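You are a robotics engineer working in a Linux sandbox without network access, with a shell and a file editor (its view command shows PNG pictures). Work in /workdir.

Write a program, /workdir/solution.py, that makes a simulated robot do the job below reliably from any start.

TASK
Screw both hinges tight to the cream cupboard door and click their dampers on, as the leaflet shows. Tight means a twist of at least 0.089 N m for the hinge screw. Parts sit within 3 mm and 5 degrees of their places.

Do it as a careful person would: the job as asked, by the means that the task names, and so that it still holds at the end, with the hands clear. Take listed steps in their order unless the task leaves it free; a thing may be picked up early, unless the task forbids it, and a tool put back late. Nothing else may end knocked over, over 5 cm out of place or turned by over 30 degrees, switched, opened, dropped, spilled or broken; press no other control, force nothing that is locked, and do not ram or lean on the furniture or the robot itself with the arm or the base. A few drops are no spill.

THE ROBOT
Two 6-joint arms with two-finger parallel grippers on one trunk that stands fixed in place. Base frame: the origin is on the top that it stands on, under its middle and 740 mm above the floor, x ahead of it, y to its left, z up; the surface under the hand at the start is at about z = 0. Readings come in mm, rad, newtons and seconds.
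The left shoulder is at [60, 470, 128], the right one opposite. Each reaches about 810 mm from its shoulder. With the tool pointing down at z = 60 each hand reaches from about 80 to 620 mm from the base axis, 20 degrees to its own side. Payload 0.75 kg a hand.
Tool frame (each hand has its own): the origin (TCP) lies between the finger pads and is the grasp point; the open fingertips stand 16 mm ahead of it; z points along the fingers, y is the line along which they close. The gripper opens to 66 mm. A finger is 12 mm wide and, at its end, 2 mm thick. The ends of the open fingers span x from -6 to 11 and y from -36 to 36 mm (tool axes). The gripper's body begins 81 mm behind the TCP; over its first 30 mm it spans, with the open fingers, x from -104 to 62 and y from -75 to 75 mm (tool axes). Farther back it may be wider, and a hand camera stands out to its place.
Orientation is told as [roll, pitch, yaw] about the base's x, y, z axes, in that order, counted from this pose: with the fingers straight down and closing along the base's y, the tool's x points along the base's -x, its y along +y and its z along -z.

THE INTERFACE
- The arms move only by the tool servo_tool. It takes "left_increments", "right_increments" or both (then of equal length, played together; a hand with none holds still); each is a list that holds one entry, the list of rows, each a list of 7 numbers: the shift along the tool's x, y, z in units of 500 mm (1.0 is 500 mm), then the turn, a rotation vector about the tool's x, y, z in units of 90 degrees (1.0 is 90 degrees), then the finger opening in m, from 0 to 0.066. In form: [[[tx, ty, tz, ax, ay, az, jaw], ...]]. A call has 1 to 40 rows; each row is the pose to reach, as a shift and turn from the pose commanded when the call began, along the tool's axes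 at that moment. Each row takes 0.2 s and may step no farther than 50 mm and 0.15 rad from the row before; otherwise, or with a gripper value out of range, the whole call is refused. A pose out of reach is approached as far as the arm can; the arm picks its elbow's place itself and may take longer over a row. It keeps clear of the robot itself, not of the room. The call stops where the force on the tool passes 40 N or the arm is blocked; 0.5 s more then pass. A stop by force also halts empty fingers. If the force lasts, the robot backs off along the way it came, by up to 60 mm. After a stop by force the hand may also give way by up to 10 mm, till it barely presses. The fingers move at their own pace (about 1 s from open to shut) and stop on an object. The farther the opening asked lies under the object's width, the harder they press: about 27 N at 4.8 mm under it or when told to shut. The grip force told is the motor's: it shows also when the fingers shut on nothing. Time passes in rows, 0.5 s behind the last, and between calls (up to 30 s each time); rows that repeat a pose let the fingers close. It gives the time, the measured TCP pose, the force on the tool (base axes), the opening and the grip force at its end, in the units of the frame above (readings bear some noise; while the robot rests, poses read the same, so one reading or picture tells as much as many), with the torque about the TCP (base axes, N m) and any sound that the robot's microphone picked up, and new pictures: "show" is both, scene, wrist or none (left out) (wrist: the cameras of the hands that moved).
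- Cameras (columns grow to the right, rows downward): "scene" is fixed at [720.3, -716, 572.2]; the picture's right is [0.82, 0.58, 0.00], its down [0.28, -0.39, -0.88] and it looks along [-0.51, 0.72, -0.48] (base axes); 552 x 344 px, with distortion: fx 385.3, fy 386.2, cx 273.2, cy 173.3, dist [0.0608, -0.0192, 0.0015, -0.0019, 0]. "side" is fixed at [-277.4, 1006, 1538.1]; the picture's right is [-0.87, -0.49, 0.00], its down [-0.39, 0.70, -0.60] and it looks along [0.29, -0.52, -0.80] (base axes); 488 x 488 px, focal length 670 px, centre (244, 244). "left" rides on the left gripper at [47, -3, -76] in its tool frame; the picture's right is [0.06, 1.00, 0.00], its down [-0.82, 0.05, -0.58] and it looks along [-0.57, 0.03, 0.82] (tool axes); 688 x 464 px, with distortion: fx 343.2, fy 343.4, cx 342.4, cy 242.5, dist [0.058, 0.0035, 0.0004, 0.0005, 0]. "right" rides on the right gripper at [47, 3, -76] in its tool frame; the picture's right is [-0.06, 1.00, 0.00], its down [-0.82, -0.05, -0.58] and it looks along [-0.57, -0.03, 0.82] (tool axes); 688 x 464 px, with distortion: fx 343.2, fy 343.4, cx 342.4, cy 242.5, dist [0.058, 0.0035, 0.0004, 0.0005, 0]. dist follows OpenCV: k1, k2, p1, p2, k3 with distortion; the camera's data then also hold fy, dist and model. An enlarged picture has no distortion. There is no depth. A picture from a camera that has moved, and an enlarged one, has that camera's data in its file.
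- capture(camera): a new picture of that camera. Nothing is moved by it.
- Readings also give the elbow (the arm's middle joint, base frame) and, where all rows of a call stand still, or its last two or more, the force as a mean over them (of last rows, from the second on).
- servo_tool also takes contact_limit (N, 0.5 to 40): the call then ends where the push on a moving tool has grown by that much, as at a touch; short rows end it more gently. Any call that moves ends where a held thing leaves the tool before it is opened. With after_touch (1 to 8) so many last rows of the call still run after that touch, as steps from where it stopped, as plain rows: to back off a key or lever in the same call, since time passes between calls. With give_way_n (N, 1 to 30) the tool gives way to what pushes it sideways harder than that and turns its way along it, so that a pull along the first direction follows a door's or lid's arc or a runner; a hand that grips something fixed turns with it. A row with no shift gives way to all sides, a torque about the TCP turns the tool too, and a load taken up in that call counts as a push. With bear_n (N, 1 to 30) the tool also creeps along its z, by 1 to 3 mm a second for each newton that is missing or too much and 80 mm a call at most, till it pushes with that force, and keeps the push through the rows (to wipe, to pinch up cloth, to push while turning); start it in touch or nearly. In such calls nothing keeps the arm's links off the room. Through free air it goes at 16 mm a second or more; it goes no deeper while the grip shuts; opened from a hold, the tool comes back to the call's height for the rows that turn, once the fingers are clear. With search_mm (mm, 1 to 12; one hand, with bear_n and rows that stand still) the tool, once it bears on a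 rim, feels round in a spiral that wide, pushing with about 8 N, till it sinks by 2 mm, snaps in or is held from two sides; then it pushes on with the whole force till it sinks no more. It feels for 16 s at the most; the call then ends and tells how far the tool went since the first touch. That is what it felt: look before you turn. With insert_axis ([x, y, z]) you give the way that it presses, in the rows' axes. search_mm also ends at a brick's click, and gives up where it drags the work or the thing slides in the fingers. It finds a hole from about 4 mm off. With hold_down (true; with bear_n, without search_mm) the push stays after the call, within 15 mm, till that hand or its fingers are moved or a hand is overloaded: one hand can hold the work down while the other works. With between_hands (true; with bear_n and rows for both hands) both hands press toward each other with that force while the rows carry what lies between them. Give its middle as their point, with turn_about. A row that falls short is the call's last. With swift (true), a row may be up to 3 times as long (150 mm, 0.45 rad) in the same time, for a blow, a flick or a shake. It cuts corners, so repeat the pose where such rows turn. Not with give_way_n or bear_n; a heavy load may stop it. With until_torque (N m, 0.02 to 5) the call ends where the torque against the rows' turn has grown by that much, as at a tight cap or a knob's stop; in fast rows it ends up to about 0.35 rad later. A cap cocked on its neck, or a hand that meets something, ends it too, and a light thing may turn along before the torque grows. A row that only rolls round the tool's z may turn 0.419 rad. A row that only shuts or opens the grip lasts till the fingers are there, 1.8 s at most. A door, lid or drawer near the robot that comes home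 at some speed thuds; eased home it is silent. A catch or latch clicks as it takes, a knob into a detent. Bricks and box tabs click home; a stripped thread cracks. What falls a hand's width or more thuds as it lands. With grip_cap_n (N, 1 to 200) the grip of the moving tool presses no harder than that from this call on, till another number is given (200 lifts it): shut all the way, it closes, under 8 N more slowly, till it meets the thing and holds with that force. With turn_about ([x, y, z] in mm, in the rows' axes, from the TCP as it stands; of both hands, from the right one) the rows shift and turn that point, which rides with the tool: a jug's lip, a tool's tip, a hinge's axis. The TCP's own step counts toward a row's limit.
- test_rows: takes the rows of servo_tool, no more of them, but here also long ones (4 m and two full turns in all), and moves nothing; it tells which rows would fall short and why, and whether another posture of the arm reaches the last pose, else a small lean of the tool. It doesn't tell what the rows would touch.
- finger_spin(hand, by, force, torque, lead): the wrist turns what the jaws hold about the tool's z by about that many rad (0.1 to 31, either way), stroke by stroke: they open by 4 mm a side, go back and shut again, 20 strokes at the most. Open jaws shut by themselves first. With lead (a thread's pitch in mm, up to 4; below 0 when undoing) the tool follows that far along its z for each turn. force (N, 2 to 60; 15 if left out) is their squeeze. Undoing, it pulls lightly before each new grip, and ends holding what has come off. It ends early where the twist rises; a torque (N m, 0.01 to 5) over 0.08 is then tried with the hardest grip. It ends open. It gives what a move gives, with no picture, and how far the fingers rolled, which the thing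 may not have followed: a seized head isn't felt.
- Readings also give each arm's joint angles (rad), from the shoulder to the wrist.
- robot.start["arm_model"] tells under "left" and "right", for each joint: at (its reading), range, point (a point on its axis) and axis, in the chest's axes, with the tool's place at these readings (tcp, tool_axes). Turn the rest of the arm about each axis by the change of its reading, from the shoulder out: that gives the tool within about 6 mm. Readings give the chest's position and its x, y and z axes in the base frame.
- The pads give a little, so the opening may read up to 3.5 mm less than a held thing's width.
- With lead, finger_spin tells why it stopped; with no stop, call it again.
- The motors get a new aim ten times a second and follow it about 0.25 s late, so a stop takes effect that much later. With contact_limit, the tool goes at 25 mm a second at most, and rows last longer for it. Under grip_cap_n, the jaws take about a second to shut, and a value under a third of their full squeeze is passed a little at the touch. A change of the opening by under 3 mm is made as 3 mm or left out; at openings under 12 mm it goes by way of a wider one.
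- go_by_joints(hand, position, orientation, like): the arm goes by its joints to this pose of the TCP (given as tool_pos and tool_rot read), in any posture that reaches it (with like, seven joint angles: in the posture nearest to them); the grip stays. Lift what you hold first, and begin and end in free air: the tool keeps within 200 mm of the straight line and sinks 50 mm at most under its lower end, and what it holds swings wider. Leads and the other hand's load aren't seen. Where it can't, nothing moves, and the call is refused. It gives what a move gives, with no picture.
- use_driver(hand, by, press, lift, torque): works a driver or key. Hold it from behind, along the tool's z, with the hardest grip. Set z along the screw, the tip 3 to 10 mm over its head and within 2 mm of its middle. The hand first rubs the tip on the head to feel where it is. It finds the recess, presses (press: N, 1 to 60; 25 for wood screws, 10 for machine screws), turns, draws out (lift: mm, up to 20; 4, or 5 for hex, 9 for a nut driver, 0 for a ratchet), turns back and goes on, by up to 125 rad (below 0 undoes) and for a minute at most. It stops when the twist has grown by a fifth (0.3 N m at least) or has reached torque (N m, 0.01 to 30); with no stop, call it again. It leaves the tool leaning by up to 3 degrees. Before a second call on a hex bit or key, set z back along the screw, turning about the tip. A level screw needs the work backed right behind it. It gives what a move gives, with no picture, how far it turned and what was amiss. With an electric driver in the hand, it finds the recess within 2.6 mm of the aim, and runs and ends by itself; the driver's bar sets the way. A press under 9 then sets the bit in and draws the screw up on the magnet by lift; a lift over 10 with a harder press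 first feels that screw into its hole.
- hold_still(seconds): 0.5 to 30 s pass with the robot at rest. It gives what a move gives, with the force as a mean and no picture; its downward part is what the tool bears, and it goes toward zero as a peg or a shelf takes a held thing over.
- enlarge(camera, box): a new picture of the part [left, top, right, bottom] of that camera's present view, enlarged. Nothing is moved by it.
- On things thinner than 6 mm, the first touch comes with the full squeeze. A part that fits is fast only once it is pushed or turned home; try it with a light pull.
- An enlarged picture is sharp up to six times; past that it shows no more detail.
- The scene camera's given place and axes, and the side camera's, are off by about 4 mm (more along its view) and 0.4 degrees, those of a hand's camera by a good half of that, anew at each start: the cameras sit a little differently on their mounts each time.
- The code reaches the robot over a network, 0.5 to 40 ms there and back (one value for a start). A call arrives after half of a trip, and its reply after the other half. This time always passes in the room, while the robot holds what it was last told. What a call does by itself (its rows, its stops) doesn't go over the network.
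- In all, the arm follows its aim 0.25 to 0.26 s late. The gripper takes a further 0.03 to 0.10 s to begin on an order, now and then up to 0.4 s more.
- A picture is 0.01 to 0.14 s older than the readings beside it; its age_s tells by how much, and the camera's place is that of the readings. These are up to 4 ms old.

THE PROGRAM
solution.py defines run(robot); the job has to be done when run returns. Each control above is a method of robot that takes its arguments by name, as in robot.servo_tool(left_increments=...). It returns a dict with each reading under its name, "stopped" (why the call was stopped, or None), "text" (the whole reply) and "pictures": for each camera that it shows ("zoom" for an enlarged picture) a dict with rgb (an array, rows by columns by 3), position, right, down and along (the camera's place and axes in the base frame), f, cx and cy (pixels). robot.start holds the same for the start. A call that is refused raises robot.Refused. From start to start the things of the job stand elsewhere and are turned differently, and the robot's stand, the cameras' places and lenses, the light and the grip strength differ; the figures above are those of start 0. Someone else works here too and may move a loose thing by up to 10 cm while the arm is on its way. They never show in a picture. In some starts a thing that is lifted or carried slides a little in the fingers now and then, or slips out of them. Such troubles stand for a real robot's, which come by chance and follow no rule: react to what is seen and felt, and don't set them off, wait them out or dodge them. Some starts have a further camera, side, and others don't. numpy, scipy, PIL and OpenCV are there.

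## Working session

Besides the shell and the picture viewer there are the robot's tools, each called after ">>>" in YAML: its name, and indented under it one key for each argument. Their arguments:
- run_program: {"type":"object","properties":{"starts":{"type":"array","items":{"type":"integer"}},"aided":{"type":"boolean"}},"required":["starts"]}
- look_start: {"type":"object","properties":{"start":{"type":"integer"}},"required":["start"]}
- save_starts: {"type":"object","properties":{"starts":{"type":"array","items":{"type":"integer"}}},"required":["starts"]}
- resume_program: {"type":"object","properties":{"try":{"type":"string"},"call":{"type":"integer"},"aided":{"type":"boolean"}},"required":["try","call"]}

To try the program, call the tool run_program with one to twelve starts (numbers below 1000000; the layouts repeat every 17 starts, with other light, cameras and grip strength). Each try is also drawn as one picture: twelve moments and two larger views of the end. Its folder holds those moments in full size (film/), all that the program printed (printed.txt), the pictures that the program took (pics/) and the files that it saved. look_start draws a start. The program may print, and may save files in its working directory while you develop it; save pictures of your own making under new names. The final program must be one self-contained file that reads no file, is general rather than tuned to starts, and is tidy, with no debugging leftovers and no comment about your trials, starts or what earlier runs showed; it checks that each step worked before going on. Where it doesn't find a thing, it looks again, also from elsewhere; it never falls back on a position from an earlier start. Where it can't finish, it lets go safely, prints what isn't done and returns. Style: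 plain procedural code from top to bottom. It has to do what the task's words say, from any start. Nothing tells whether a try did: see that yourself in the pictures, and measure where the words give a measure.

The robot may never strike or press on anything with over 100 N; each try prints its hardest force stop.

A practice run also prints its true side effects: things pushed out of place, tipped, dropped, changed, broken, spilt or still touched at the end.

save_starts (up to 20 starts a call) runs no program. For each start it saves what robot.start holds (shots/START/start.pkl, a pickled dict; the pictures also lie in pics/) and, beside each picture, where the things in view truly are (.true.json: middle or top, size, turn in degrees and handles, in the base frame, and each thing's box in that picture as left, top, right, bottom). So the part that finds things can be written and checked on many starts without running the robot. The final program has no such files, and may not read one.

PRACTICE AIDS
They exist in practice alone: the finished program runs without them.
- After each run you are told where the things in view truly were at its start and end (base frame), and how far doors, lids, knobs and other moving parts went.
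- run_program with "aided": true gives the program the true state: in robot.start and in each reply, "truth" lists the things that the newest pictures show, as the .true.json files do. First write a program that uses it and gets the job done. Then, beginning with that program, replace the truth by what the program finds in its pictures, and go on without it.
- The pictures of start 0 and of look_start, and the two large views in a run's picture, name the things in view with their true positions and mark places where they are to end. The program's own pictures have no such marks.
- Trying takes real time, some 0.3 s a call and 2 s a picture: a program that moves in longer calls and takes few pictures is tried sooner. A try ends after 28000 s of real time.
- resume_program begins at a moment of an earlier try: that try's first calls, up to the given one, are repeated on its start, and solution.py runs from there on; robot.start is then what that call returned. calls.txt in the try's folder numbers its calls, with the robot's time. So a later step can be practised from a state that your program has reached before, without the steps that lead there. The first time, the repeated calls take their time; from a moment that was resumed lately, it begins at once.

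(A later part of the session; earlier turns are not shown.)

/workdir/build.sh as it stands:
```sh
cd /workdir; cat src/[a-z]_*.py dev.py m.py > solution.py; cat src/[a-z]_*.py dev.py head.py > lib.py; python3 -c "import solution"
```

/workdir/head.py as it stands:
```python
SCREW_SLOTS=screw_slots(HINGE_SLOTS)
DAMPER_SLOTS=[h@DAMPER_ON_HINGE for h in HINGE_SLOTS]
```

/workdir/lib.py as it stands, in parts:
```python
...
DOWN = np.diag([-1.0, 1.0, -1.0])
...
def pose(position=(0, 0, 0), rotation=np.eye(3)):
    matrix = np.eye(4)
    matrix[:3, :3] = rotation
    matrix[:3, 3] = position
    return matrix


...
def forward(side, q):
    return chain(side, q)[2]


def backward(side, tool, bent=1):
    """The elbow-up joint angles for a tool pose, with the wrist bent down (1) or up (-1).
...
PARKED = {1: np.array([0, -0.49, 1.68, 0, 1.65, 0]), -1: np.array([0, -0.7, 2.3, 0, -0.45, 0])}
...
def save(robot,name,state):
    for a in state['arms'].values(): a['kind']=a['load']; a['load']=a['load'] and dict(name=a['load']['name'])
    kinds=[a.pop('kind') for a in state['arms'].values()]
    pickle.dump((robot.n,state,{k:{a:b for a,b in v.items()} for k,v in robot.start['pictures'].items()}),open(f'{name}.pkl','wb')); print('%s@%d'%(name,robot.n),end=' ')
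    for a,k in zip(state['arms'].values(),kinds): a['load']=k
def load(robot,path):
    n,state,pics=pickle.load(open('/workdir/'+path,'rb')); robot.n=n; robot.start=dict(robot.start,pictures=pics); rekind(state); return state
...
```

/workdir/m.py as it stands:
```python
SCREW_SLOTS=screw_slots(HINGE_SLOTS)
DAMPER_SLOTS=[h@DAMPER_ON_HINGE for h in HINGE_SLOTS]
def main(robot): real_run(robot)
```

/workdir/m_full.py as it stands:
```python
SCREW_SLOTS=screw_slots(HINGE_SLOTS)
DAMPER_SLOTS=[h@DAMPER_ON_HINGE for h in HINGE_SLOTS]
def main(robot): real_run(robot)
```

```bash
cd /workdir; cat src/g_find.py; cat src/i_driver.py
```

```text
# ---------------------------------------------------------------- the kinds of parts, and finding them

LYING_SCREW = about_y(np.radians(-81))


def screw_grip(pitch):
    """The tool's pose on the head of a lying screw, with the fingertips just on the table."""
    return pose([0, 0, 1.4], LYING_SCREW.T @ attitude(np.pi, pitch)) @ pose([-1, 0, -11.8 - 2.6 * pitch])


def side_grips(point, pitches):
    return [pose(point, attitude(yaw, pitch)) for pitch in pitches for yaw in (np.pi, 0)]


def probes(*radii):
    """The offsets at which a place is tried, the likeliest first."""
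    return np.vstack([np.zeros((1, 3))] + [ring([0, 0, 0], radius, 6)[0][[0, 3, 1, 4, 2, 5]] for radius in radii])


def slips(pivot, pitches, skews=(0,)):
    """The ways in which a part may have turned in the fingers, about its own axes."""
    return [swivelled(pose(), pivot, turn([skew, pitch, 0])) for pitch in pitches for skew in skews]


def kind_of_part(**traits):
    return dict({'odd_rests': []}, **traits, hull=np.vstack([shell(*box) for box in traits['boxes']]))


# For each kind: its shape and how it rests; the grain of its fit; its grips, the best first; its width in the fingers
# and their opening; how it may shift in them; how far over its place it is lined up, and how exactly.
HINGE = kind_of_part(
    name='hinge', model=hinge_model, colour='metal', size=108, patch=60, grain=2.0,
    boxes=[(-18, 19, -32, 32, -2, 0), (-16, 16, -16, 16, -14, -2), (-88, -9, -8, 8, 2, HINGE_ARM_TOP)],
    rests=[pose([0, 0, 17], about_y(-0.21)), pose([0, 0, 14])], wobble=[2, 0.05, 0.08],
    grips=side_grips([-35, 0, 17], (0, 0.3, -0.3, 0.55, -0.55)), width=16.2, opening=38, touch=0,
    slips=slips([-35, 0, 7], (0, -0.12, 0.12, -0.25, 0.25)), slack=[3, 0.6, 3, 0.015, 0.1, 0.015],
    nose=[0, 0, -14], turns=[0], lead_in=14, accuracy=0.6)
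SCREW = kind_of_part(
    name='screw', model=screw_model, colour='metal', size=20, patch=15, grain=0.6,
    boxes=[(-4, 4, -4, 4, -SCREW_LENGTH, HEAD_HEIGHT)],
    rests=[pose([0, 0, 4.4], LYING_SCREW)], odd_rests=[pose([0, 0, 13], about_y(-0.68))], wobble=[0.4, 0.08, 0.08],
    grips=[screw_grip(pitch) for pitch in (0.66, 0.61, 0.56, 0.3, 0)], width=7.9, opening=20, touch=2.2,
    slips=slips([0, 0, 2], [0], (0, -0.08, 0.08, -0.16, 0.16, -0.24, 0.24)), slack=[0.7, 0.7, 0.5, 0.1, 0.02, 0.1],
    nose=[0, 0, -SCREW_LENGTH], turns=np.arange(36) * np.pi / 18, lead_in=9.5, accuracy=0.3)
DAMPER = kind_of_part(
    name='damper', model=damper_model, colour='orange', size=56, patch=27, grain=1.2,
    boxes=[(-21, 34, -11, 11, 0, DAMPER_TOP)], rests=[pose()], wobble=[0.8, 0.02, 0.02],
    grips=side_grips([0, 0, 21], (0, 0.25, -0.25, 0.5, -0.5)), width=22.3, opening=42, touch=0,
    slips=slips([0, 0, 11], (0, -0.12, 0.12, -0.25, 0.25)), slack=[3, 0.6, 2, 0.015, 0.08, 0.015],
    nose=[0, 0, 0], turns=[0], lead_in=10, accuracy=0.5)


def resting(place, yaw, rest):
    return pose(place * [1, 1, 0] + UP * FLOOR[cell_of(place)], about_z(yaw)) @ rest


def middle_of(kind, frame):
    return apply(frame, (kind['hull'].min(0) + kind['hull'].max(0)) / 2)


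def yaw_step(kind):
    """How finely the ways are tried in which a lying part may be turned."""
    return 6 * kind['grain'] / kind['size']


def whereabouts(job, kind):
    """The cells on which a loose part of this kind may lie. Metal that sticks out of a damper is its plunger."""
    return job['bench'] & ((widened(job['votes']['orange'] * job['occupied'] > 0, 14) == 0) | (kind is not SCREW))


def hint(job, kind):
    """The likeliest place on the map for a loose part of this kind that has not been tried, or None."""
    seen = np.clip(job['votes'][kind['colour']] / 2, 0, 1) * job['occupied'] * whereabouts(job, kind)
    size = int(kind['patch'] / CELL) | 1
    alone = 1 - cv2.blur(job['occupied'].astype(np.float32), (3 * size, 3 * size))
    score = cv2.blur(seen.astype(np.float32), (size, size)) * alone * ~job['tried']
    return CELLS[np.unravel_index(score.argmax(), score.shape)] if score.max() > 0.08 else None


def thread_contrast(picture, frame):
    """How clearly the stripes of a thread show along the shank of a screw at this pose."""
    toward, along = direction(apply(inverse(frame), picture['pose'][:3, 3]) * [1, 1, 0]), np.arange(-13.5, -2.5, 0.05)
    lines = [np.outer(along, UP) + 2.3 * about_z(angle) @ toward for angle in np.linspace(-0.7, 0.7, 9)]
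    shade = np.log(sample(picture['rgb'][..., 1].astype(np.float32), project(picture, apply(frame, lines))) + 12)
    ripple = np.clip(shade - ndimage.gaussian_filter1d(shade, 10), -0.1, 0.1) * np.hanning(len(along))
    waves = np.exp(2j * np.pi * along[:, None] / (THREAD_PITCH * np.array([0.95, 1, 1.05])))
    return 4 * np.median(abs(ripple @ waves), 0).max() / len(along)


def find_lying(picture, kind, frames, radius, step):
    """The pose of a part that lies near one of the frames, or None. A screw is also told by its thread."""
    spread = [5, 5, *kind['wobble'], 0.15]
    if kind is not SCREW or picture is None:
        return match(picture, kind['model'], frames, radius, step, spread, lying=True)
    for view in (picture, roughened(picture, frames[0][:3, 3])):
        quality, frame = best_fit(view, screw_model, frames, radius, step, spread, np.eye(3), True)
        if quality > (0.34 if thread_contrast(picture, frame) > 0.026 else 0.51):
            return frame
    return None


def recognise(job, picture, kind, place, radius):
    """The pose of a part that the picture shows within a radius of a place, lying as usual or oddly, or None."""
    yaws = np.arange(0, 2 * np.pi, yaw_step(kind))
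    for rests in filter(None, (kind['rests'], kind['odd_rests'])):
        frames = [resting(place, yaw, rest) for yaw in yaws for rest in rests]
        frame = find_lying(picture, kind, frames, radius, kind['grain'])
        if frame is not None and whereabouts(job, kind)[cell_of(apply(frame, kind['hull']))].any():
            return frame
    return None


def inspect(robot, job, kind, place, radius):
    """Looks from above for a part that lies within a radius of a place. Gives its pose, or None."""
    target = resting(place, 0, pose([0, 0, 8]))[:3, 3]
    near = 140 + kind['size'] + radius / 2
    for arm in sorted(job['arms'].values(), key=lambda arm: norm(shoulder_of(arm) - target)):
        ready_to_look(arm)
        park(robot, job, arm['other'])
        posts = (watch_posts(job, arm, target, (near, near + 30), (0, 0.3))
                 or watch_posts(job, arm, target, (near, near + 90), (0, 0.7)))
        if posts and travel(robot, job, arm, min((q for q, _ in posts), key=lambda q: effort(arm, q))):
            return recognise(job, zoom(robot, arm, target, radius + 0.7 * kind['size']), kind, place, radius)
    return None


def find_part(robot, job, kind):
    """The pose of a loose part of this kind. The bench is surveyed anew when the map's hints run out."""
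    for attempt in range(3):
        if attempt:
            survey_again(robot, job, job['bench'])
        for _ in range(8):
            place = hint(job, kind)
            if place is None:
                break
            job['tried'] |= disc(place, kind['patch'])
            frame = inspect(robot, job, kind, place, 8 + 0.4 * kind['size'])
            if frame is not None:
                return frame
    return None


def mark(job, kind, frame, there):
    """Enters a loose part in the map, or wipes its colour from it."""
    cells = footprint(apply(frame, kind['hull']), 5 if there else 12)
    job['votes'][kind['colour']][cells] = 3 * there
    job['occupied'] |= cells & there
    update_heights(job)


def mark_fitted(job, kind, frame):
    for box in kind['boxes']:
        corners = apply(frame, shell(*box))
        job['tall'] = np.maximum(job['tall'], footprint(corners, 3) * corners[:, 2].max())
    cells = footprint(apply(frame, kind['hull']), 6)
    job['occupied'] &= ~cells
    job['bench'] &= ~cells
    update_heights(job)


# ---------------------------------------------------------------- the electric driver

DRIVER = kind_of_part(
    name='driver', boxes=[(-21, 21, -21, 21, -34, 76), (-30, 30, -14, 14, -58, -34), (-3, 3, -3, 3, -144, -58)],
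    size=220, rests=[pose([0, 0, 21], about_y(np.pi / 2))], width=41.7, opening=66, weight=3.3,
    nose=DRIVER_TIP, turns=np.arange(-20, 21) * 0.08, lead_in=7, accuracy=0.7)
DRIVER_GRIP = pose(rotation=attitude(0, -np.pi / 2))
SEATED = 9.8        # how far a screw goes in from where it stands


def find_handle(robot, arm, frame):
    """The pose of the standing driver near a frame, as the camera under the level hand sees it, or None."""
    frames = [frame @ pose([ahead, 0, 0]) for ahead in (0, -6, 6)]
    return match(green_only(look(robot, arm)), handle_model, frames, 14, 1.2, [4, 4, 0.5, 0.003, 0.003, 0.05])


def bend_wrist(robot, job, arm, bent):
    """Parks the arm with its wrist bent down (1) or up (-1)."""
    return park(robot, job, arm) and (arm['bent'] == bent or swing(robot, arm, [PARKED[bent]]))


def reachable_turn(arm, frame):
    """The standing driver's pose, turned as little as it takes for the level hand to lift it."""
    for angle in (0, 0.15, -0.15, 0.3, -0.3):
        turned = frame @ pose(rotation=about_z(angle))
        tools = [shifted(turned @ DRIVER_GRIP, UP * height) for height in (0, 60, 120)]
        if all(within_range(joints_for(arm, tool), 0.08) for tool in tools):
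            return turned
    return frame


def take_driver(robot, job, arm):
    """Comes down over the standing driver with the hand level, grips its handle and draws it out of the tool block."""
    if not (park(robot, job, arm['other']) and bend_wrist(robot, job, arm, 1) and locate_driver(robot, job)
            and bend_wrist(robot, job, arm, -1)):
        return False
    frame = reachable_turn(arm, job['driver'])
    above = shifted(frame @ DRIVER_GRIP, UP * 95)
    if not travel(robot, job, arm, joints_for(arm, above)):
        return False
    seen = find_handle(robot, arm, job['driver']) if slide(robot, arm, shifted(above, -UP * 40), 8) else None
    if seen is not None:
        job['driver'], frame = (pose([*seen[:2, 3], STANDING], other[:3, :3]) for other in (job['driver'], frame))
        if all(slide(robot, arm, shifted(frame @ DRIVER_GRIP, UP * height), 8) for height in (50, 0)):
            set_jaw(robot, arm, 0)
    arm['load'], arm['held'], arm['weight'] = DRIVER, inverse(DRIVER_GRIP), DRIVER['weight']
    if holding(arm):
        job['home'] = frame
        rise(robot, arm, 100, 6)
    if not holding(arm):
        let_go(robot, arm, above[2, 3] - tool_now(arm)[2, 3])
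        return False
    map_tool_block(job, BLOCK_TOP + 2)
    return True


def find_bit(picture, frames):
    """The pose of the bit near one of the frames, or None. Finds the driver's shaft first, and then where that ends."""
    shaft = match(picture, shaft_model, frames, 18, 0.45, [2, 2, 2, 0.04, 0.04, 0.04])
    if shaft is None:
        return None
    ends = [shaft @ pose(UP * shift) for shift in np.arange(-35, 25, 0.5)]
    here, beyond = (np.array([score for score, _ in search(picture, model, ends, 0, 0.4, False)])
                    for model in (point_model, beyond_point_model))
    if max(here - beyond) < 0.42:
        return None
    end = ends[np.argmax(here - beyond)]
    return fit_edges(picture, bit_model, end, np.repeat([1, 0.02], 3), [0.8, 0.5, 0.3], np.eye(3))[0]


def sight_bit(robot, arm, model, landmark, radius):
    """The other hand's line of sight to the bit's tip, taken against a landmark: two points in tool axes, or None."""
    watcher, frame = arm['other'], load_now(arm)
    picture = zoom(robot, watcher, (landmark[:3, 3] + apply(frame, DRIVER_TIP + UP * 10)) / 2, 50)
    if not register(picture, watcher, model, landmark, radius, 0.4):
        return None
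    pitches = np.arange(-4, 5) * 0.075
    bit = find_bit(picture, [frame @ pose(rotation=about_y(pitch)) @ pose(DRIVER_TIP) for pitch in pitches])
    return None if bit is None else apply(inverse(tool_now(arm)), [picture['pose'][:3, 3], bit[:3, 3]])


def crossing(line, other, least_angle):
    """Where two lines, each given by two points, meet; None if they miss each other or run too much alike."""
    ways = np.array([direction(line[1] - line[0]), direction(other[1] - other[0])])
    lengths = np.linalg.lstsq(ways.T * [1, -1], other[1] - line[1], rcond=None)[0]
    ends = np.array([line[1], other[1]]) + lengths[:, None] * ways
    return ends.mean(0) if norm(ends[0] - ends[1]) < 1.6 and norm(np.cross(*ways)) > least_angle else None


def locate_bit(robot, job, arm, model, landmark, radius):
    """Has the other hand look at the bit and a landmark from two sides, and notes how the driver sits in the grip."""
    watcher, target, sights, lines = arm['other'], landmark[:3, 3] + UP * 4, [], []
    ready_to_look(watcher)
    posts = watch_posts(job, watcher, target, (170, 330), (0.7, 1.2))
    if len(posts) < 20:
        posts += watch_posts(job, watcher, target, (330, 560), (0.7, 1.25))
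    for least_angle in np.linspace(0.62, 0.35, 7):
        if not posts:
            break
        others = np.array(sights or [sight for _, sight in posts])
        q, sight = min(posts, key=lambda post: 0.01 * effort(watcher, post[0]) + 0.3 * abs(post[1][2])
                       - norm(np.cross(others, post[1]), axis=1).mean())
        posts = [post for post in posts if norm(post[1] - sight) > 0.1]
        ready_to_look(watcher)
        line = sight_bit(robot, arm, model, landmark, radius) if travel(robot, job, watcher, q) else None
        if line is None:
            continue
        for tip in (crossing(line, earlier, least_angle) for earlier in lines):
            if tip is not None and abs(norm(tip) - norm(DRIVER_TIP)) < 20:
                arm['held'] = aligned(tip, -tip, arm['held']) @ pose(-DRIVER_TIP)
                return True
        sights, lines = sights + [sight], lines + [line]
    return False


def aim_bit(robot, job, arm, place, model, landmark, radius):
    """Holds the driver a little over a place and measures its bit there. False if either can't be done."""
    over = shifted(place, UP * 20)
    for _ in range(3):
        if not (holding(arm) and travel(robot, job, arm, joints_for(arm, over @ inverse(arm['held'])))):
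            return False
        before = nose_miss(arm, over) - tool_now(arm)[:3, 3]
        if not locate_bit(robot, job, arm, model, landmark, radius):
            return False
        if norm(nose_miss(arm, over) - tool_now(arm)[:3, 3] - before) < 8:
            break
    return True


def feed(robot, arm, place):
    """Follows the screw straight down with an even push, which sets the driver going. True when its clutch clicks."""
    arm['heard'], force = '', 8.0
    tool, point = place @ inverse(arm['held']), apply(arm['held'], DRIVER_TIP)
    for _ in range(24):
        height = nose_miss(arm, place)[2]
        q = joints_for(arm, shifted(tool, UP * (height - 2)))
        way = np.sign(joints_for(arm, shifted(tool, UP * (height - 12))) - q)
        moved = play(robot, arm, [q + lag(arm, q, way) + strain(arm, q, -UP * force, point)] * 5)
        miss = nose_miss(arm, place)
        force += 2 * (height - miss[2] < 0.4)
        if 'click' in arm['heard'] or not moved or norm(miss[:2]) > 3.5 or miss[2] < -SEATED - 7 or force > 16:
            break
    return 'click' in arm['heard']


def draw_out(robot, arm, place):
    """Turns the driver back a little, as the twist that is left jams its bit, and lifts it off the screw."""
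    for _ in range(3):
        relax(robot, arm)
        slide(robot, arm, swivelled(load_now(arm), DRIVER_TIP, about_z(0.05)) @ inverse(arm['held']))
        height = nose_miss(arm, place)[2]
        rise(robot, arm, 12, 4)
        if nose_miss(arm, place)[2] > height + 6:
            break
    rise(robot, arm, 22 - nose_miss(arm, place)[2], 6)


def drive_screw(robot, job, arm, slot):
    """Drives the screw that stands at a slot. True if it goes down all the way and the clutch clicks."""
    on_head = pose(apply(slot, UP * HEAD_HEIGHT) - DRIVER_TIP)
    for attempt in range(3):
        cost, place = best_place(job, arm, DRIVER, inverse(arm['held']), on_head)
        park(robot, job, arm['other'])
        if cost == np.inf or not aim_bit(robot, job, arm, place, head_model, slot, 12 if attempt else 6):
            continue
        plunge = line_up(robot, arm, place, 3)
        clicked = bool(plunge) and play(robot, arm, plunge) and feed(robot, arm, place)
        depth = -nose_miss(arm, place)[2]
        draw_out(robot, arm, place)
        if clicked and (attempt or depth > SEATED):
            return True
    return False


def return_driver(robot, job, arm):
    """Stands the driver in the tool block again. True if it is seen to stand there, free of the hand."""
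    home = job['home']
    hole = pose([*home[:2, 3], BLOCK_TOP])
    over = pose(apply(hole, -DRIVER_TIP), home[:3, :3])
    for _ in range(8):
        park(robot, job, arm['other'])
        plunge = aim_bit(robot, job, arm, over, block_hole_model, hole, 8) and line_up(robot, arm, over, 8)
        if not plunge:
            continue
        if play(robot, arm, plunge) and nose_miss(arm, over)[2] < -4:
            slide(robot, arm, shifted(home, -UP * 2) @ inverse(arm['held']), 4)
            if nose_miss(arm, over)[2] < -45:
                break
        relax(robot, arm)
        rise(robot, arm, 20 - nose_miss(arm, over)[2], 5)
    else:
        return False
    let_go(robot, arm, 55)
    standing = find_handle(robot, arm, home)
    rise(robot, arm, 50, 8)
    map_tool_block(job, 230)
    bend_wrist(robot, job, arm, 1)
    return standing is not None


def put_aside(robot, job, arm):
    """Lays the driver on a free spot of the bench."""
    grip = inverse(arm['held'])
    if holding(arm) and bend_wrist(robot, job, arm, 1):
        spot = relay_way(job, DRIVER, load_now(arm), [(0, arm, grip)], None, DRIVER['rests'][0])[3]
        if spot is None or not travel(robot, job, arm, joints_for(arm, shifted(spot, UP * 25) @ grip)):
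            return
        slide(robot, arm, shifted(spot, -UP * 3) @ grip, 6)
        job['tall'] = np.maximum(job['tall'], 60 * footprint(apply(spot, DRIVER['hull']), 6))
        update_heights(job)
    let_go(robot, arm)


def drive_screws(robot, job, slots):
    """Fetches the driver, drives the screws that stand at these slots and puts it back. Gives the slots not done."""
    arm = job['arms']['right']
    if not any(take_driver(robot, job, arm) for _ in range(4)):
        return slots
    left = [slot for slot in slots if not drive_screw(robot, job, arm, slot)]
    if return_driver(robot, job, arm):
        job['home'] = None
    elif arm['load']:
        put_aside(robot, job, arm)
    return left
```

```bash
cd /workdir; python3 - <<'E'
from PIL import Image
ims=[Image.open('runs/060_start305/film/'+n) for n in ('04_770s.png','05_1062s.png','06_1312s.png','08_2458s.png')]
print(ims[0].size)
w,h=ims[0].size
s=Image.new('RGB',(2*w,2*h))
for i,m in enumerate(ims): s.paste(m,((i%2)*w,(i//2)*h))
s.thumbnail((1500,1500)); s.save('v/a.png')
E
```

```text
(640, 400)
```

View /workdir/v/a.png

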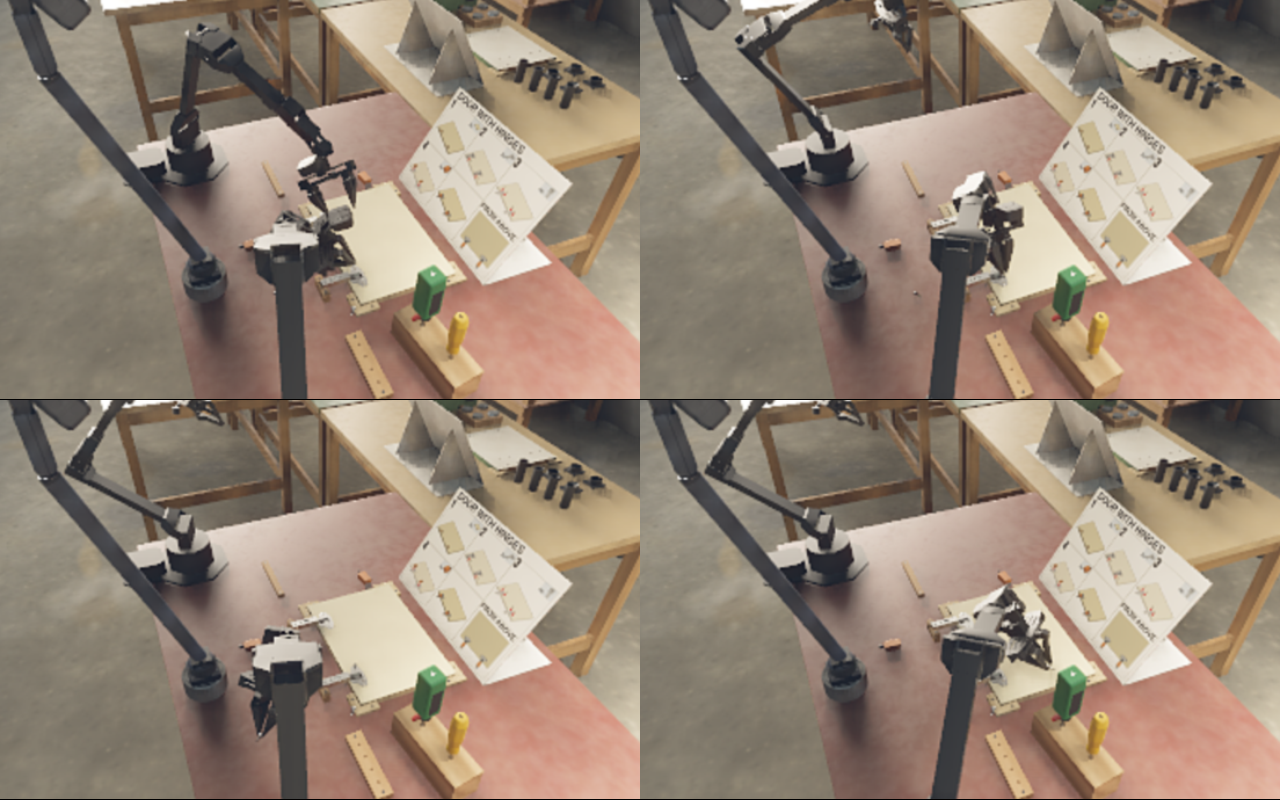

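```bash
cd /workdir; sed -n '519,531p' runs/060_start305/calls.txt; cat > solution.py <<'E'
def run(robot):
    print(robot.start['text'][:1800])
E
```

```text
519 1137.7 s servo_tool
520 1139.0 s servo_tool
521 1141.0 s servo_tool
522 1141.0 s enlarge
523 1150.0 s servo_tool
524 1157.3 s servo_tool
525 1164.0 s servo_tool
526 1164.0 s enlarge
527 1165.3 s go_by_joints
528 1171.9 s servo_tool
529 1177.5 s servo_tool
530 1177.5 s enlarge
531 1179.6 s servo_tool
```

>>> resume_program:
  try: "060_start305"
  call: 525

```text
start 305: the program ran to its end; ended at 1164 s after 0 calls; force stops 0; side effects: none; picture: runs/061_start305/film.png
truly, at the start (base frame, mm): cup hinge middle [238.0, 321.0, 15.0], turned 79.0 degrees; cup hinge middle [419.0, 385.0, 11.0], turned -116.0 degrees; hinge damper middle [505.0, 218.0, 9.0], turned 7.0 degrees; hinge screw middle [166.0, -133.0, 3.0], turned -178.0 degrees; hinge screw middle [145.0, -90.0, 3.0], turned -113.0 degrees; hinge damper middle [127.0, 76.0, 9.0], turned 87.0 degrees; hinge screw middle [285.0, -199.0, 9.0], turned -177.0 degrees; hinge screw middle [227.0, -191.0, 3.0], turned 43.0 degrees; electric cross screwdriver middle [382.0, -319.0, 159.0], turned -81.0 degrees; way bar (green end pushed in: it drives in; red: o middle [377.0, -320.0, 108.0], slid to 5.0 (shut -5.0, open 5.0); cupboard door middle [430.0, -20.0, 9.0], turned -90.0 degrees; electric cross screwdriver shaft middle [383.0, -320.0, 55.0], turned to 0.0 degrees (shut 0.0, open 360.0); cross screwdriver middle [395.0, -402.0, 101.0], turned -81.0 degrees; tool block middle [389.0, -362.0, 35.0], turned -81.0 degrees; leaflet middle [696.0, -27.0, 133.0], turned -90.0 degrees
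truly, at the end (base frame, mm): cup hinge middle [295.0, -120.0, 22.0], turned -89.0 degrees; cup hinge middle [294.0, 80.0, 22.0], turned -90.0 degrees; hinge damper middle [505.0, 218.0, 9.0], turned 7.0 degrees; hinge screw middle [336.0, -144.0, 25.0], turned -112.0 degrees; hinge screw middle [145.0, -90.0, 3.0], turned -113.0 degrees; hinge damper middle [127.0, 76.0, 9.0], turned 87.0 degrees; hinge screw middle [285.0, -199.0, 9.0], turned -177.0 degrees; hinge screw middle [336.0, -96.0, 25.0], turned 175.0 degrees; cupboard door middle [430.0, -20.0, 9.0], turned -90.0 degrees; way bar (green end pushed in: it drives in; red: o middle [377.0, -320.0, 108.0], slid to 5.0 (shut -5.0, open 5.0); electric cross screwdriver shaft middle [383.0, -320.0, 55.0], turned to 0.0 degrees (shut 0.0, open 360.0); electric cross screwdriver middle [382.0, -319.0, 159.0], turned -81.0 degrees; tool block middle [389.0, -362.0, 35.0], turned -81.0 degrees; cross screwdriver middle [395.0, -402.0, 101.0], turned -81.0 degrees
truly, parts that move: way bar (green end pushed in: it drives in; red: o slides from -5 (shut) to 5 (open) mm: 5 at the start, 5 to 5 on the way, 5 at the end; electric cross screwdriver shaft turns from 0 (shut) to 360 (open) degrees: 0 at the start, 0 to 0 on the way, 0 at the end
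time: 1164.0
left_tool_pos: [192.5, 470.5, 430.7]
left_tool_rot: [-0.004, -0.756, 0.0]
left_ft_force: [-1.7, -0.2, 1.1]
left_moment: [-0.01, 0.1, -0.07]
left_grip_width: 65.9
left_gripper_force: 0.1
left_joint angles: [0.218, -0.935, 0.0, 1.672, -0.147, 1.662, 0.147]
left_elbow: [-140.9, 515.0, 354.1]
right_tool_pos: [115.1, -55.3, 81.1]
right_tool_rot: [-0.211, 0.583, 0.745]
right_ft_force: [3.5, 17.5, -1.1]
right_moment: [-0.17, -0.08, -0.01]
right_grip_width: 65.9
right_gripper_force: 0.2
right_joint angles: [1.37, 0.7, 0.0, 1.124, 0.155, 1.915, 0.567]
right_elbow: [108.1, -235.9, 318.9]
right joints allow a turn about the tool's z of: [2.443, -3.491]
chest position: [0.1, -0.2, 128.0]
chest axes: [[1.0, 0.0, 0.0], [0.0, 1.0, 0.0], [0.0, 0.0, 1.0]]
```

```bash
cd /workdir; cat src/a_geometry.py; cat solution.py | head -5
```

```text
"""Fits two cup hinges to the cupboard door, screws them tight and clicks their dampers on.

Lengths are in mm and angles in rad. Poses are 4 x 4 matrices in the work frame: its origin
lies on the table under the middle of the door, x points away from the robot and z up.
"""
import itertools

import cv2
import numpy as np
from scipy import ndimage
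from scipy.optimize import least_squares
from scipy.spatial.distance import cdist
from scipy.spatial.transform import Rotation

# ---------------------------------------------------------------- geometry

UP = np.array([0.0, 0.0, 1.0])
DOWN = np.diag([-1.0, 1.0, -1.0])
inverse = np.linalg.inv
norm = np.linalg.norm


def turn(vector):
    return cv2.Rodrigues(np.array(vector, float))[0]


def turn_vector(rotation):
    return Rotation.from_matrix(rotation).as_rotvec()


def about_y(angle):
    c, s = np.cos(angle), np.sin(angle)
    return np.array([[c, 0, s], [0, 1, 0], [-s, 0, c]])


def about_z(angle):
    c, s = np.cos(angle), np.sin(angle)
    return np.array([[c, -s, 0], [s, c, 0], [0, 0, 1]])


def pose(position=(0, 0, 0), rotation=np.eye(3)):
    matrix = np.eye(4)
    matrix[:3, :3] = rotation
    matrix[:3, 3] = position
    return matrix


def apply(frame, points):
    return np.asarray(points, float) @ frame[:3, :3].T + frame[:3, 3]


def shifted(frame, shift):
    return pose(frame[:3, 3] + shift, frame[:3, :3])


def nudged(frame, change):
    """The frame moved by a shift and turned by a rotation vector about its own origin."""
    return pose(frame[:3, 3] + change[:3], turn(change[3:]) @ frame[:3, :3])


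def gap(goal, frame):
    """The change that nudges the frame onto the goal."""
    return np.r_[goal[:3, 3] - frame[:3, 3], turn_vector(goal[:3, :3] @ frame[:3, :3].T)]


def direction(vector):
    return vector / norm(vector)


def aligned(origin, axis, like):
    """The pose at an origin whose z runs along an axis, and whose y is nearest to that of another pose."""
    z = direction(axis)
    x = direction(np.cross(like[:3, 1], z))
    return pose(origin, np.column_stack([x, np.cross(z, x), z]))


def swivelled(frame, pivot, rotation):
    """The frame turned about one of its points and its own axes."""
    return frame @ pose(pivot, rotation) @ pose(-np.array(pivot))


def wrap(angle):
    return (angle + np.pi) % (2 * np.pi) - np.pi


def heading(vector):
    return np.arctan2(vector[1], vector[0])


def level(angle):
    return np.array([np.cos(angle), np.sin(angle), 0.0])


def attitude(yaw, pitch=0.0, roll=0.0):
    """A tool rotation. At a positive pitch the fingers point back, toward the hand camera's side."""
    return about_z(yaw) @ about_y(pitch) @ turn([roll, 0, 0]) @ DOWN


def grid(xs, ys, zs):
    return np.stack(np.meshgrid(xs, ys, zs, indexing='ij'), -1).reshape(-1, 3).astype(float)


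# ---------------------------------------------------------------- the arms' kinematics

SHOULDER = {'left': np.array([60.0, 470.0, 128.0]), 'right': np.array([60.0, -470.0, 128.0])}
UPPER_ARM = np.array([59.5, 0.0, 300.0])
FOREARM = 300.0
HAND = 199.8
LOWEST = np.array([-3.05, -1.81, 0.42, -3.05, -1.83, -3.05])
HIGHEST = np.array([3.05, 1.22, 3.1, 3.05, 2.19, 3.05])
MOUNT = {'left': pose([47, -2.8, -75.7], turn([-0.48984, -0.4622, 1.4595])),
         'right': pose([47, 2.8, -75.7], turn([-0.46875, -0.4986, 1.5743]))}


def chain(side, q):
    """Elbow, wrist, tool pose and joint axes in the base frame, as the motors read them."""
    waist = about_z(q[0])
    forearm = waist @ about_y(q[1] + q[2])
    rolled = forearm @ about_z(q[3])
    hand = rolled @ about_y(q[4]) @ about_z(q[5])
    elbow = SHOULDER[side] + waist @ about_y(q[1]) @ UPPER_ARM
    wrist = elbow + FOREARM * forearm[:, 2]
    axes = np.array([UP, waist[:, 1], waist[:, 1], forearm[:, 2], rolled[:, 1], hand[:, 2]])
    return elbow, wrist, pose(wrist + HAND * hand[:, 2], hand), axes


def forward(side, q):
    return chain(side, q)[2]


def backward(side, tool, bent=1):
    """The elbow-up joint angles for a tool pose, with the wrist bent down (1) or up (-1).

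    Beyond reach the arm comes out straight.
    """
    reach = tool[:3, 3] - HAND * tool[:3, 2] - SHOULDER[side]
    upper, span = norm(UPPER_ARM), norm(reach)
    kink = np.arctan2(UPPER_ARM[0], UPPER_ARM[2])
    bend = np.arccos(np.clip((span ** 2 - upper ** 2 - FOREARM ** 2) / (2 * upper * FOREARM), -1, 1))
    lift = np.arctan2(norm(reach[:2]), reach[2]) - np.arctan2(FOREARM * np.sin(bend), upper + FOREARM * np.cos(bend))
    rest = (about_z(heading(reach)) @ about_y(lift + bend)).T @ tool[:3, :3]
    return np.array([heading(reach), lift - kink, bend + kink, heading(bent * rest[:, 2]),
                     bent * np.arccos(np.clip(rest[2, 2], -1, 1)), np.arctan2(bent * rest[2, 1], -bent * rest[2, 0])])


def loads(side, q):
    """The torque of the arm's own weight on each joint, roughly, in N m."""
    elbow, wrist, tool, axes = chain(side, q)
    masses = np.array([1.0, 0.9, 0.8])
    centres = np.array([(SHOULDER[side] + elbow) / 2, (elbow + wrist) / 2, apply(tool, [-10, 0, 80 - HAND])])
    pivots = np.array([SHOULDER[side], SHOULDER[side], elbow, wrist, wrist, wrist])
    carried = np.array([[1, 1, 1], [1, 1, 1], [0, 1, 1], [0, 0, 1], [0, 0, 1], [0, 0, 1]]) * masses
    levers = carried @ centres - carried.sum(1)[:, None] * pivots
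    return 9.81e-3 * (axes[:, 1] * levers[:, 0] - axes[:, 0] * levers[:, 1])


def tool_at(arm, q):
    """Where the tool truly is when the motors read q."""
    return arm['base'] @ forward(arm['side'], q + arm['offset'])


def joints_for(arm, tool):
    """What the motors read when the tool truly is at this pose."""
    return backward(arm['side'], inverse(arm['base']) @ tool, arm['bent']) - arm['offset']


def within_range(q, margin=0.05):
    return bool(np.all(q > LOWEST + margin) and np.all(q < HIGHEST - margin) and abs(q[4]) > 0.2 + margin)


def tool_now(arm):
    return tool_at(arm, arm['q'])


def camera_now(arm):
    return tool_now(arm) @ arm['mount']


def run(robot):
    print(robot.start['text'][:1800])
```

>>> resume_program:
  try: "060_start305"
  call: 523

```text
start 305: the program ran to its end; ended at 1150 s after 0 calls; force stops 0; side effects: none; picture: runs/062_start305/film.png
truly, at the start (base frame, mm): cup hinge middle [238.0, 321.0, 15.0], turned 79.0 degrees; cup hinge middle [419.0, 385.0, 11.0], turned -116.0 degrees; hinge damper middle [505.0, 218.0, 9.0], turned 7.0 degrees; hinge screw middle [166.0, -133.0, 3.0], turned -178.0 degrees; hinge screw middle [145.0, -90.0, 3.0], turned -113.0 degrees; hinge damper middle [127.0, 76.0, 9.0], turned 87.0 degrees; hinge screw middle [285.0, -199.0, 9.0], turned -177.0 degrees; hinge screw middle [227.0, -191.0, 3.0], turned 43.0 degrees; electric cross screwdriver middle [382.0, -319.0, 159.0], turned -81.0 degrees; way bar (green end pushed in: it drives in; red: o middle [377.0, -320.0, 108.0], slid to 5.0 (shut -5.0, open 5.0); cupboard door middle [430.0, -20.0, 9.0], turned -90.0 degrees; electric cross screwdriver shaft middle [383.0, -320.0, 55.0], turned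 to 0.0 degrees (shut 0.0, open 360.0); cross screwdriver middle [395.0, -402.0, 101.0], turned -81.0 degrees; tool block middle [389.0, -362.0, 35.0], turned -81.0 degrees; leaflet middle [696.0, -27.0, 133.0], turned -90.0 degrees
truly, at the end (base frame, mm): cup hinge middle [295.0, -120.0, 22.0], turned -89.0 degrees; cup hinge middle [294.0, 80.0, 22.0], turned -90.0 degrees; hinge damper middle [505.0, 218.0, 9.0], turned 7.0 degrees; hinge screw middle [336.0, -144.0, 25.0], turned -112.0 degrees; hinge screw middle [145.0, -90.0, 3.0], turned -113.0 degrees; hinge damper middle [127.0, 76.0, 9.0], turned 87.0 degrees; hinge screw middle [285.0, -199.0, 9.0], turned -177.0 degrees; hinge screw middle [336.0, -96.0, 25.0], turned 175.0 degrees; cupboard door middle [430.0, -20.0, 9.0], turned -90.0 degrees; way bar (green end pushed in: it drives in; red: o middle [377.0, -320.0, 108.0], slid to 5.0 (shut -5.0, open 5.0); electric cross screwdriver shaft middle [383.0, -320.0, 55.0], turned to 0.0 degrees (shut 0.0, open 360.0); electric cross screwdriver middle [382.0, -319.0, 159.0], turned -81.0 degrees; tool block middle [389.0, -362.0, 35.0], turned -81.0 degrees; cross screwdriver middle [395.0, -402.0, 101.0], turned -81.0 degrees; leaflet middle [696.0, -27.0, 133.0], turned -90.0 degrees
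truly, parts that move: way bar (green end pushed in: it drives in; red: o slides from -5 (shut) to 5 (open) mm: 5 at the start, 5 to 5 on the way, 5 at the end; electric cross screwdriver shaft turns from 0 (shut) to 360 (open) degrees: 0 at the start, 0 to 0 on the way, 0 at the end
time: 1150.0
left_tool_pos: [344.1, 336.8, 420.3]
left_tool_rot: [1.057, 0.735, -2.105]
left_ft_force: [-0.4, -0.9, -6.3]
left_moment: [0.12, -0.18, -0.13]
left_grip_width: 65.9
left_gripper_force: 0.1
left_joint angles: [0.789, -0.679, 0.0, 1.93, -0.745, 0.918, -1.613]
left_elbow: [-39.9, 571.0, 399.1]
right_tool_pos: [325.1, -128.0, 74.4]
right_tool_rot: [-0.148, -0.716, -1.209]
right_ft_force: [2.2, 5.0, -3.9]
right_moment: [0.13, 0.01, -0.03]
right_grip_width: 20.0
right_gripper_force: 0.2
right_joint angles: [1.089, 0.742, 0.0, 1.117, -0.417, 1.883, 2.349]
right_elbow: [174.1, -250.9, 308.9]
left joints allow a turn about the tool's z of: [1.396, -4.538]
chest position: [0.1, -0.2, 128.0]
chest axes: [[1.0, 0.0, 0.0], [0.0, 1.0, 0.0], [0.0, 0.0, 1.0]]
```

```bash
cd /workdir; cp m_full.py m.py; sh build.sh; python3 - <<'E'
from lib import *
def q(p,r): return backward('left',pose(p,Rotation.from_euler('xyz',r).as_matrix()@DOWN))
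print(q([344.1, 336.8, 420.3],[1.057, 0.735, -2.105]))
print(q([192.5, 470.5, 430.7],[-0.004, -0.756, 0.0]))
t=forward('left',PARKED[1]); print(t[:3,3],Rotation.from_matrix(t[:3,:3]@DOWN).as_euler('xyz'))
E
```

```text
[-0.79 -0.68  1.93  0.74  0.92  1.61]
[ 2.86 -0.91  1.67 -1.46  2.96  1.48]
[309.17 470.   341.42] [ 0.  -0.3  0. ]
```

```bash
cd /workdir; python3 - <<'E'
import glob,pickle,numpy as np
res=[]
for f in sorted(glob.glob('runs/05[0-9]_*/log.pkl')):
    try: L=pickle.load(open(f,'rb'))
    except Exception as e: continue
    best=(999,)
    for n,nm,k,r in L:
        for s in ('left','right'):
            j=r.get(s+'_joint angles')
            if j is None: continue
            a=59.5*np.cos(j[1])+300*np.sin(j[1])+300*np.sin(j[1]+j[3])
            if a<best[0]: best=(round(a),n,s,r[s+'_tool_pos'][2])
    res.append((best,f[5:17]))
res.sort(); print(len(res))
for r in res[:16]: print(r)
E
```

```text
37
((47, 156, 'right', 420.5), '055_start213')
((48, 157, 'right', 416.8), '058_start230')
((58, 1551, 'left', 352.7), '055_start220')
((63, 166, 'right', 420.5), '058_start237')
((63, 631, 'left', 178.4), '055_start219')
((75, 825, 'left', 374.5), '050_start9/l')
((84, 72, 'right', 339.5), '055_start215')
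((85, 440, 'right', 330.8), '050_start4/l')
((91, 54, 'left', 339.4), '055_start214')
((99, 71, 'right', 321.5), '058_start227')
((107, 710, 'left', 104.0), '058_start221')
((109, 671, 'right', 318.3), '055_start205')
((115, 64, 'right', 383.4), '055_start216')
((118, 591, 'left', 137.6), '058_start229')
((127, 581, 'left', 116.9), '058_start234')
((136, 526, 'left', 125.1), '050_start0/l')
```

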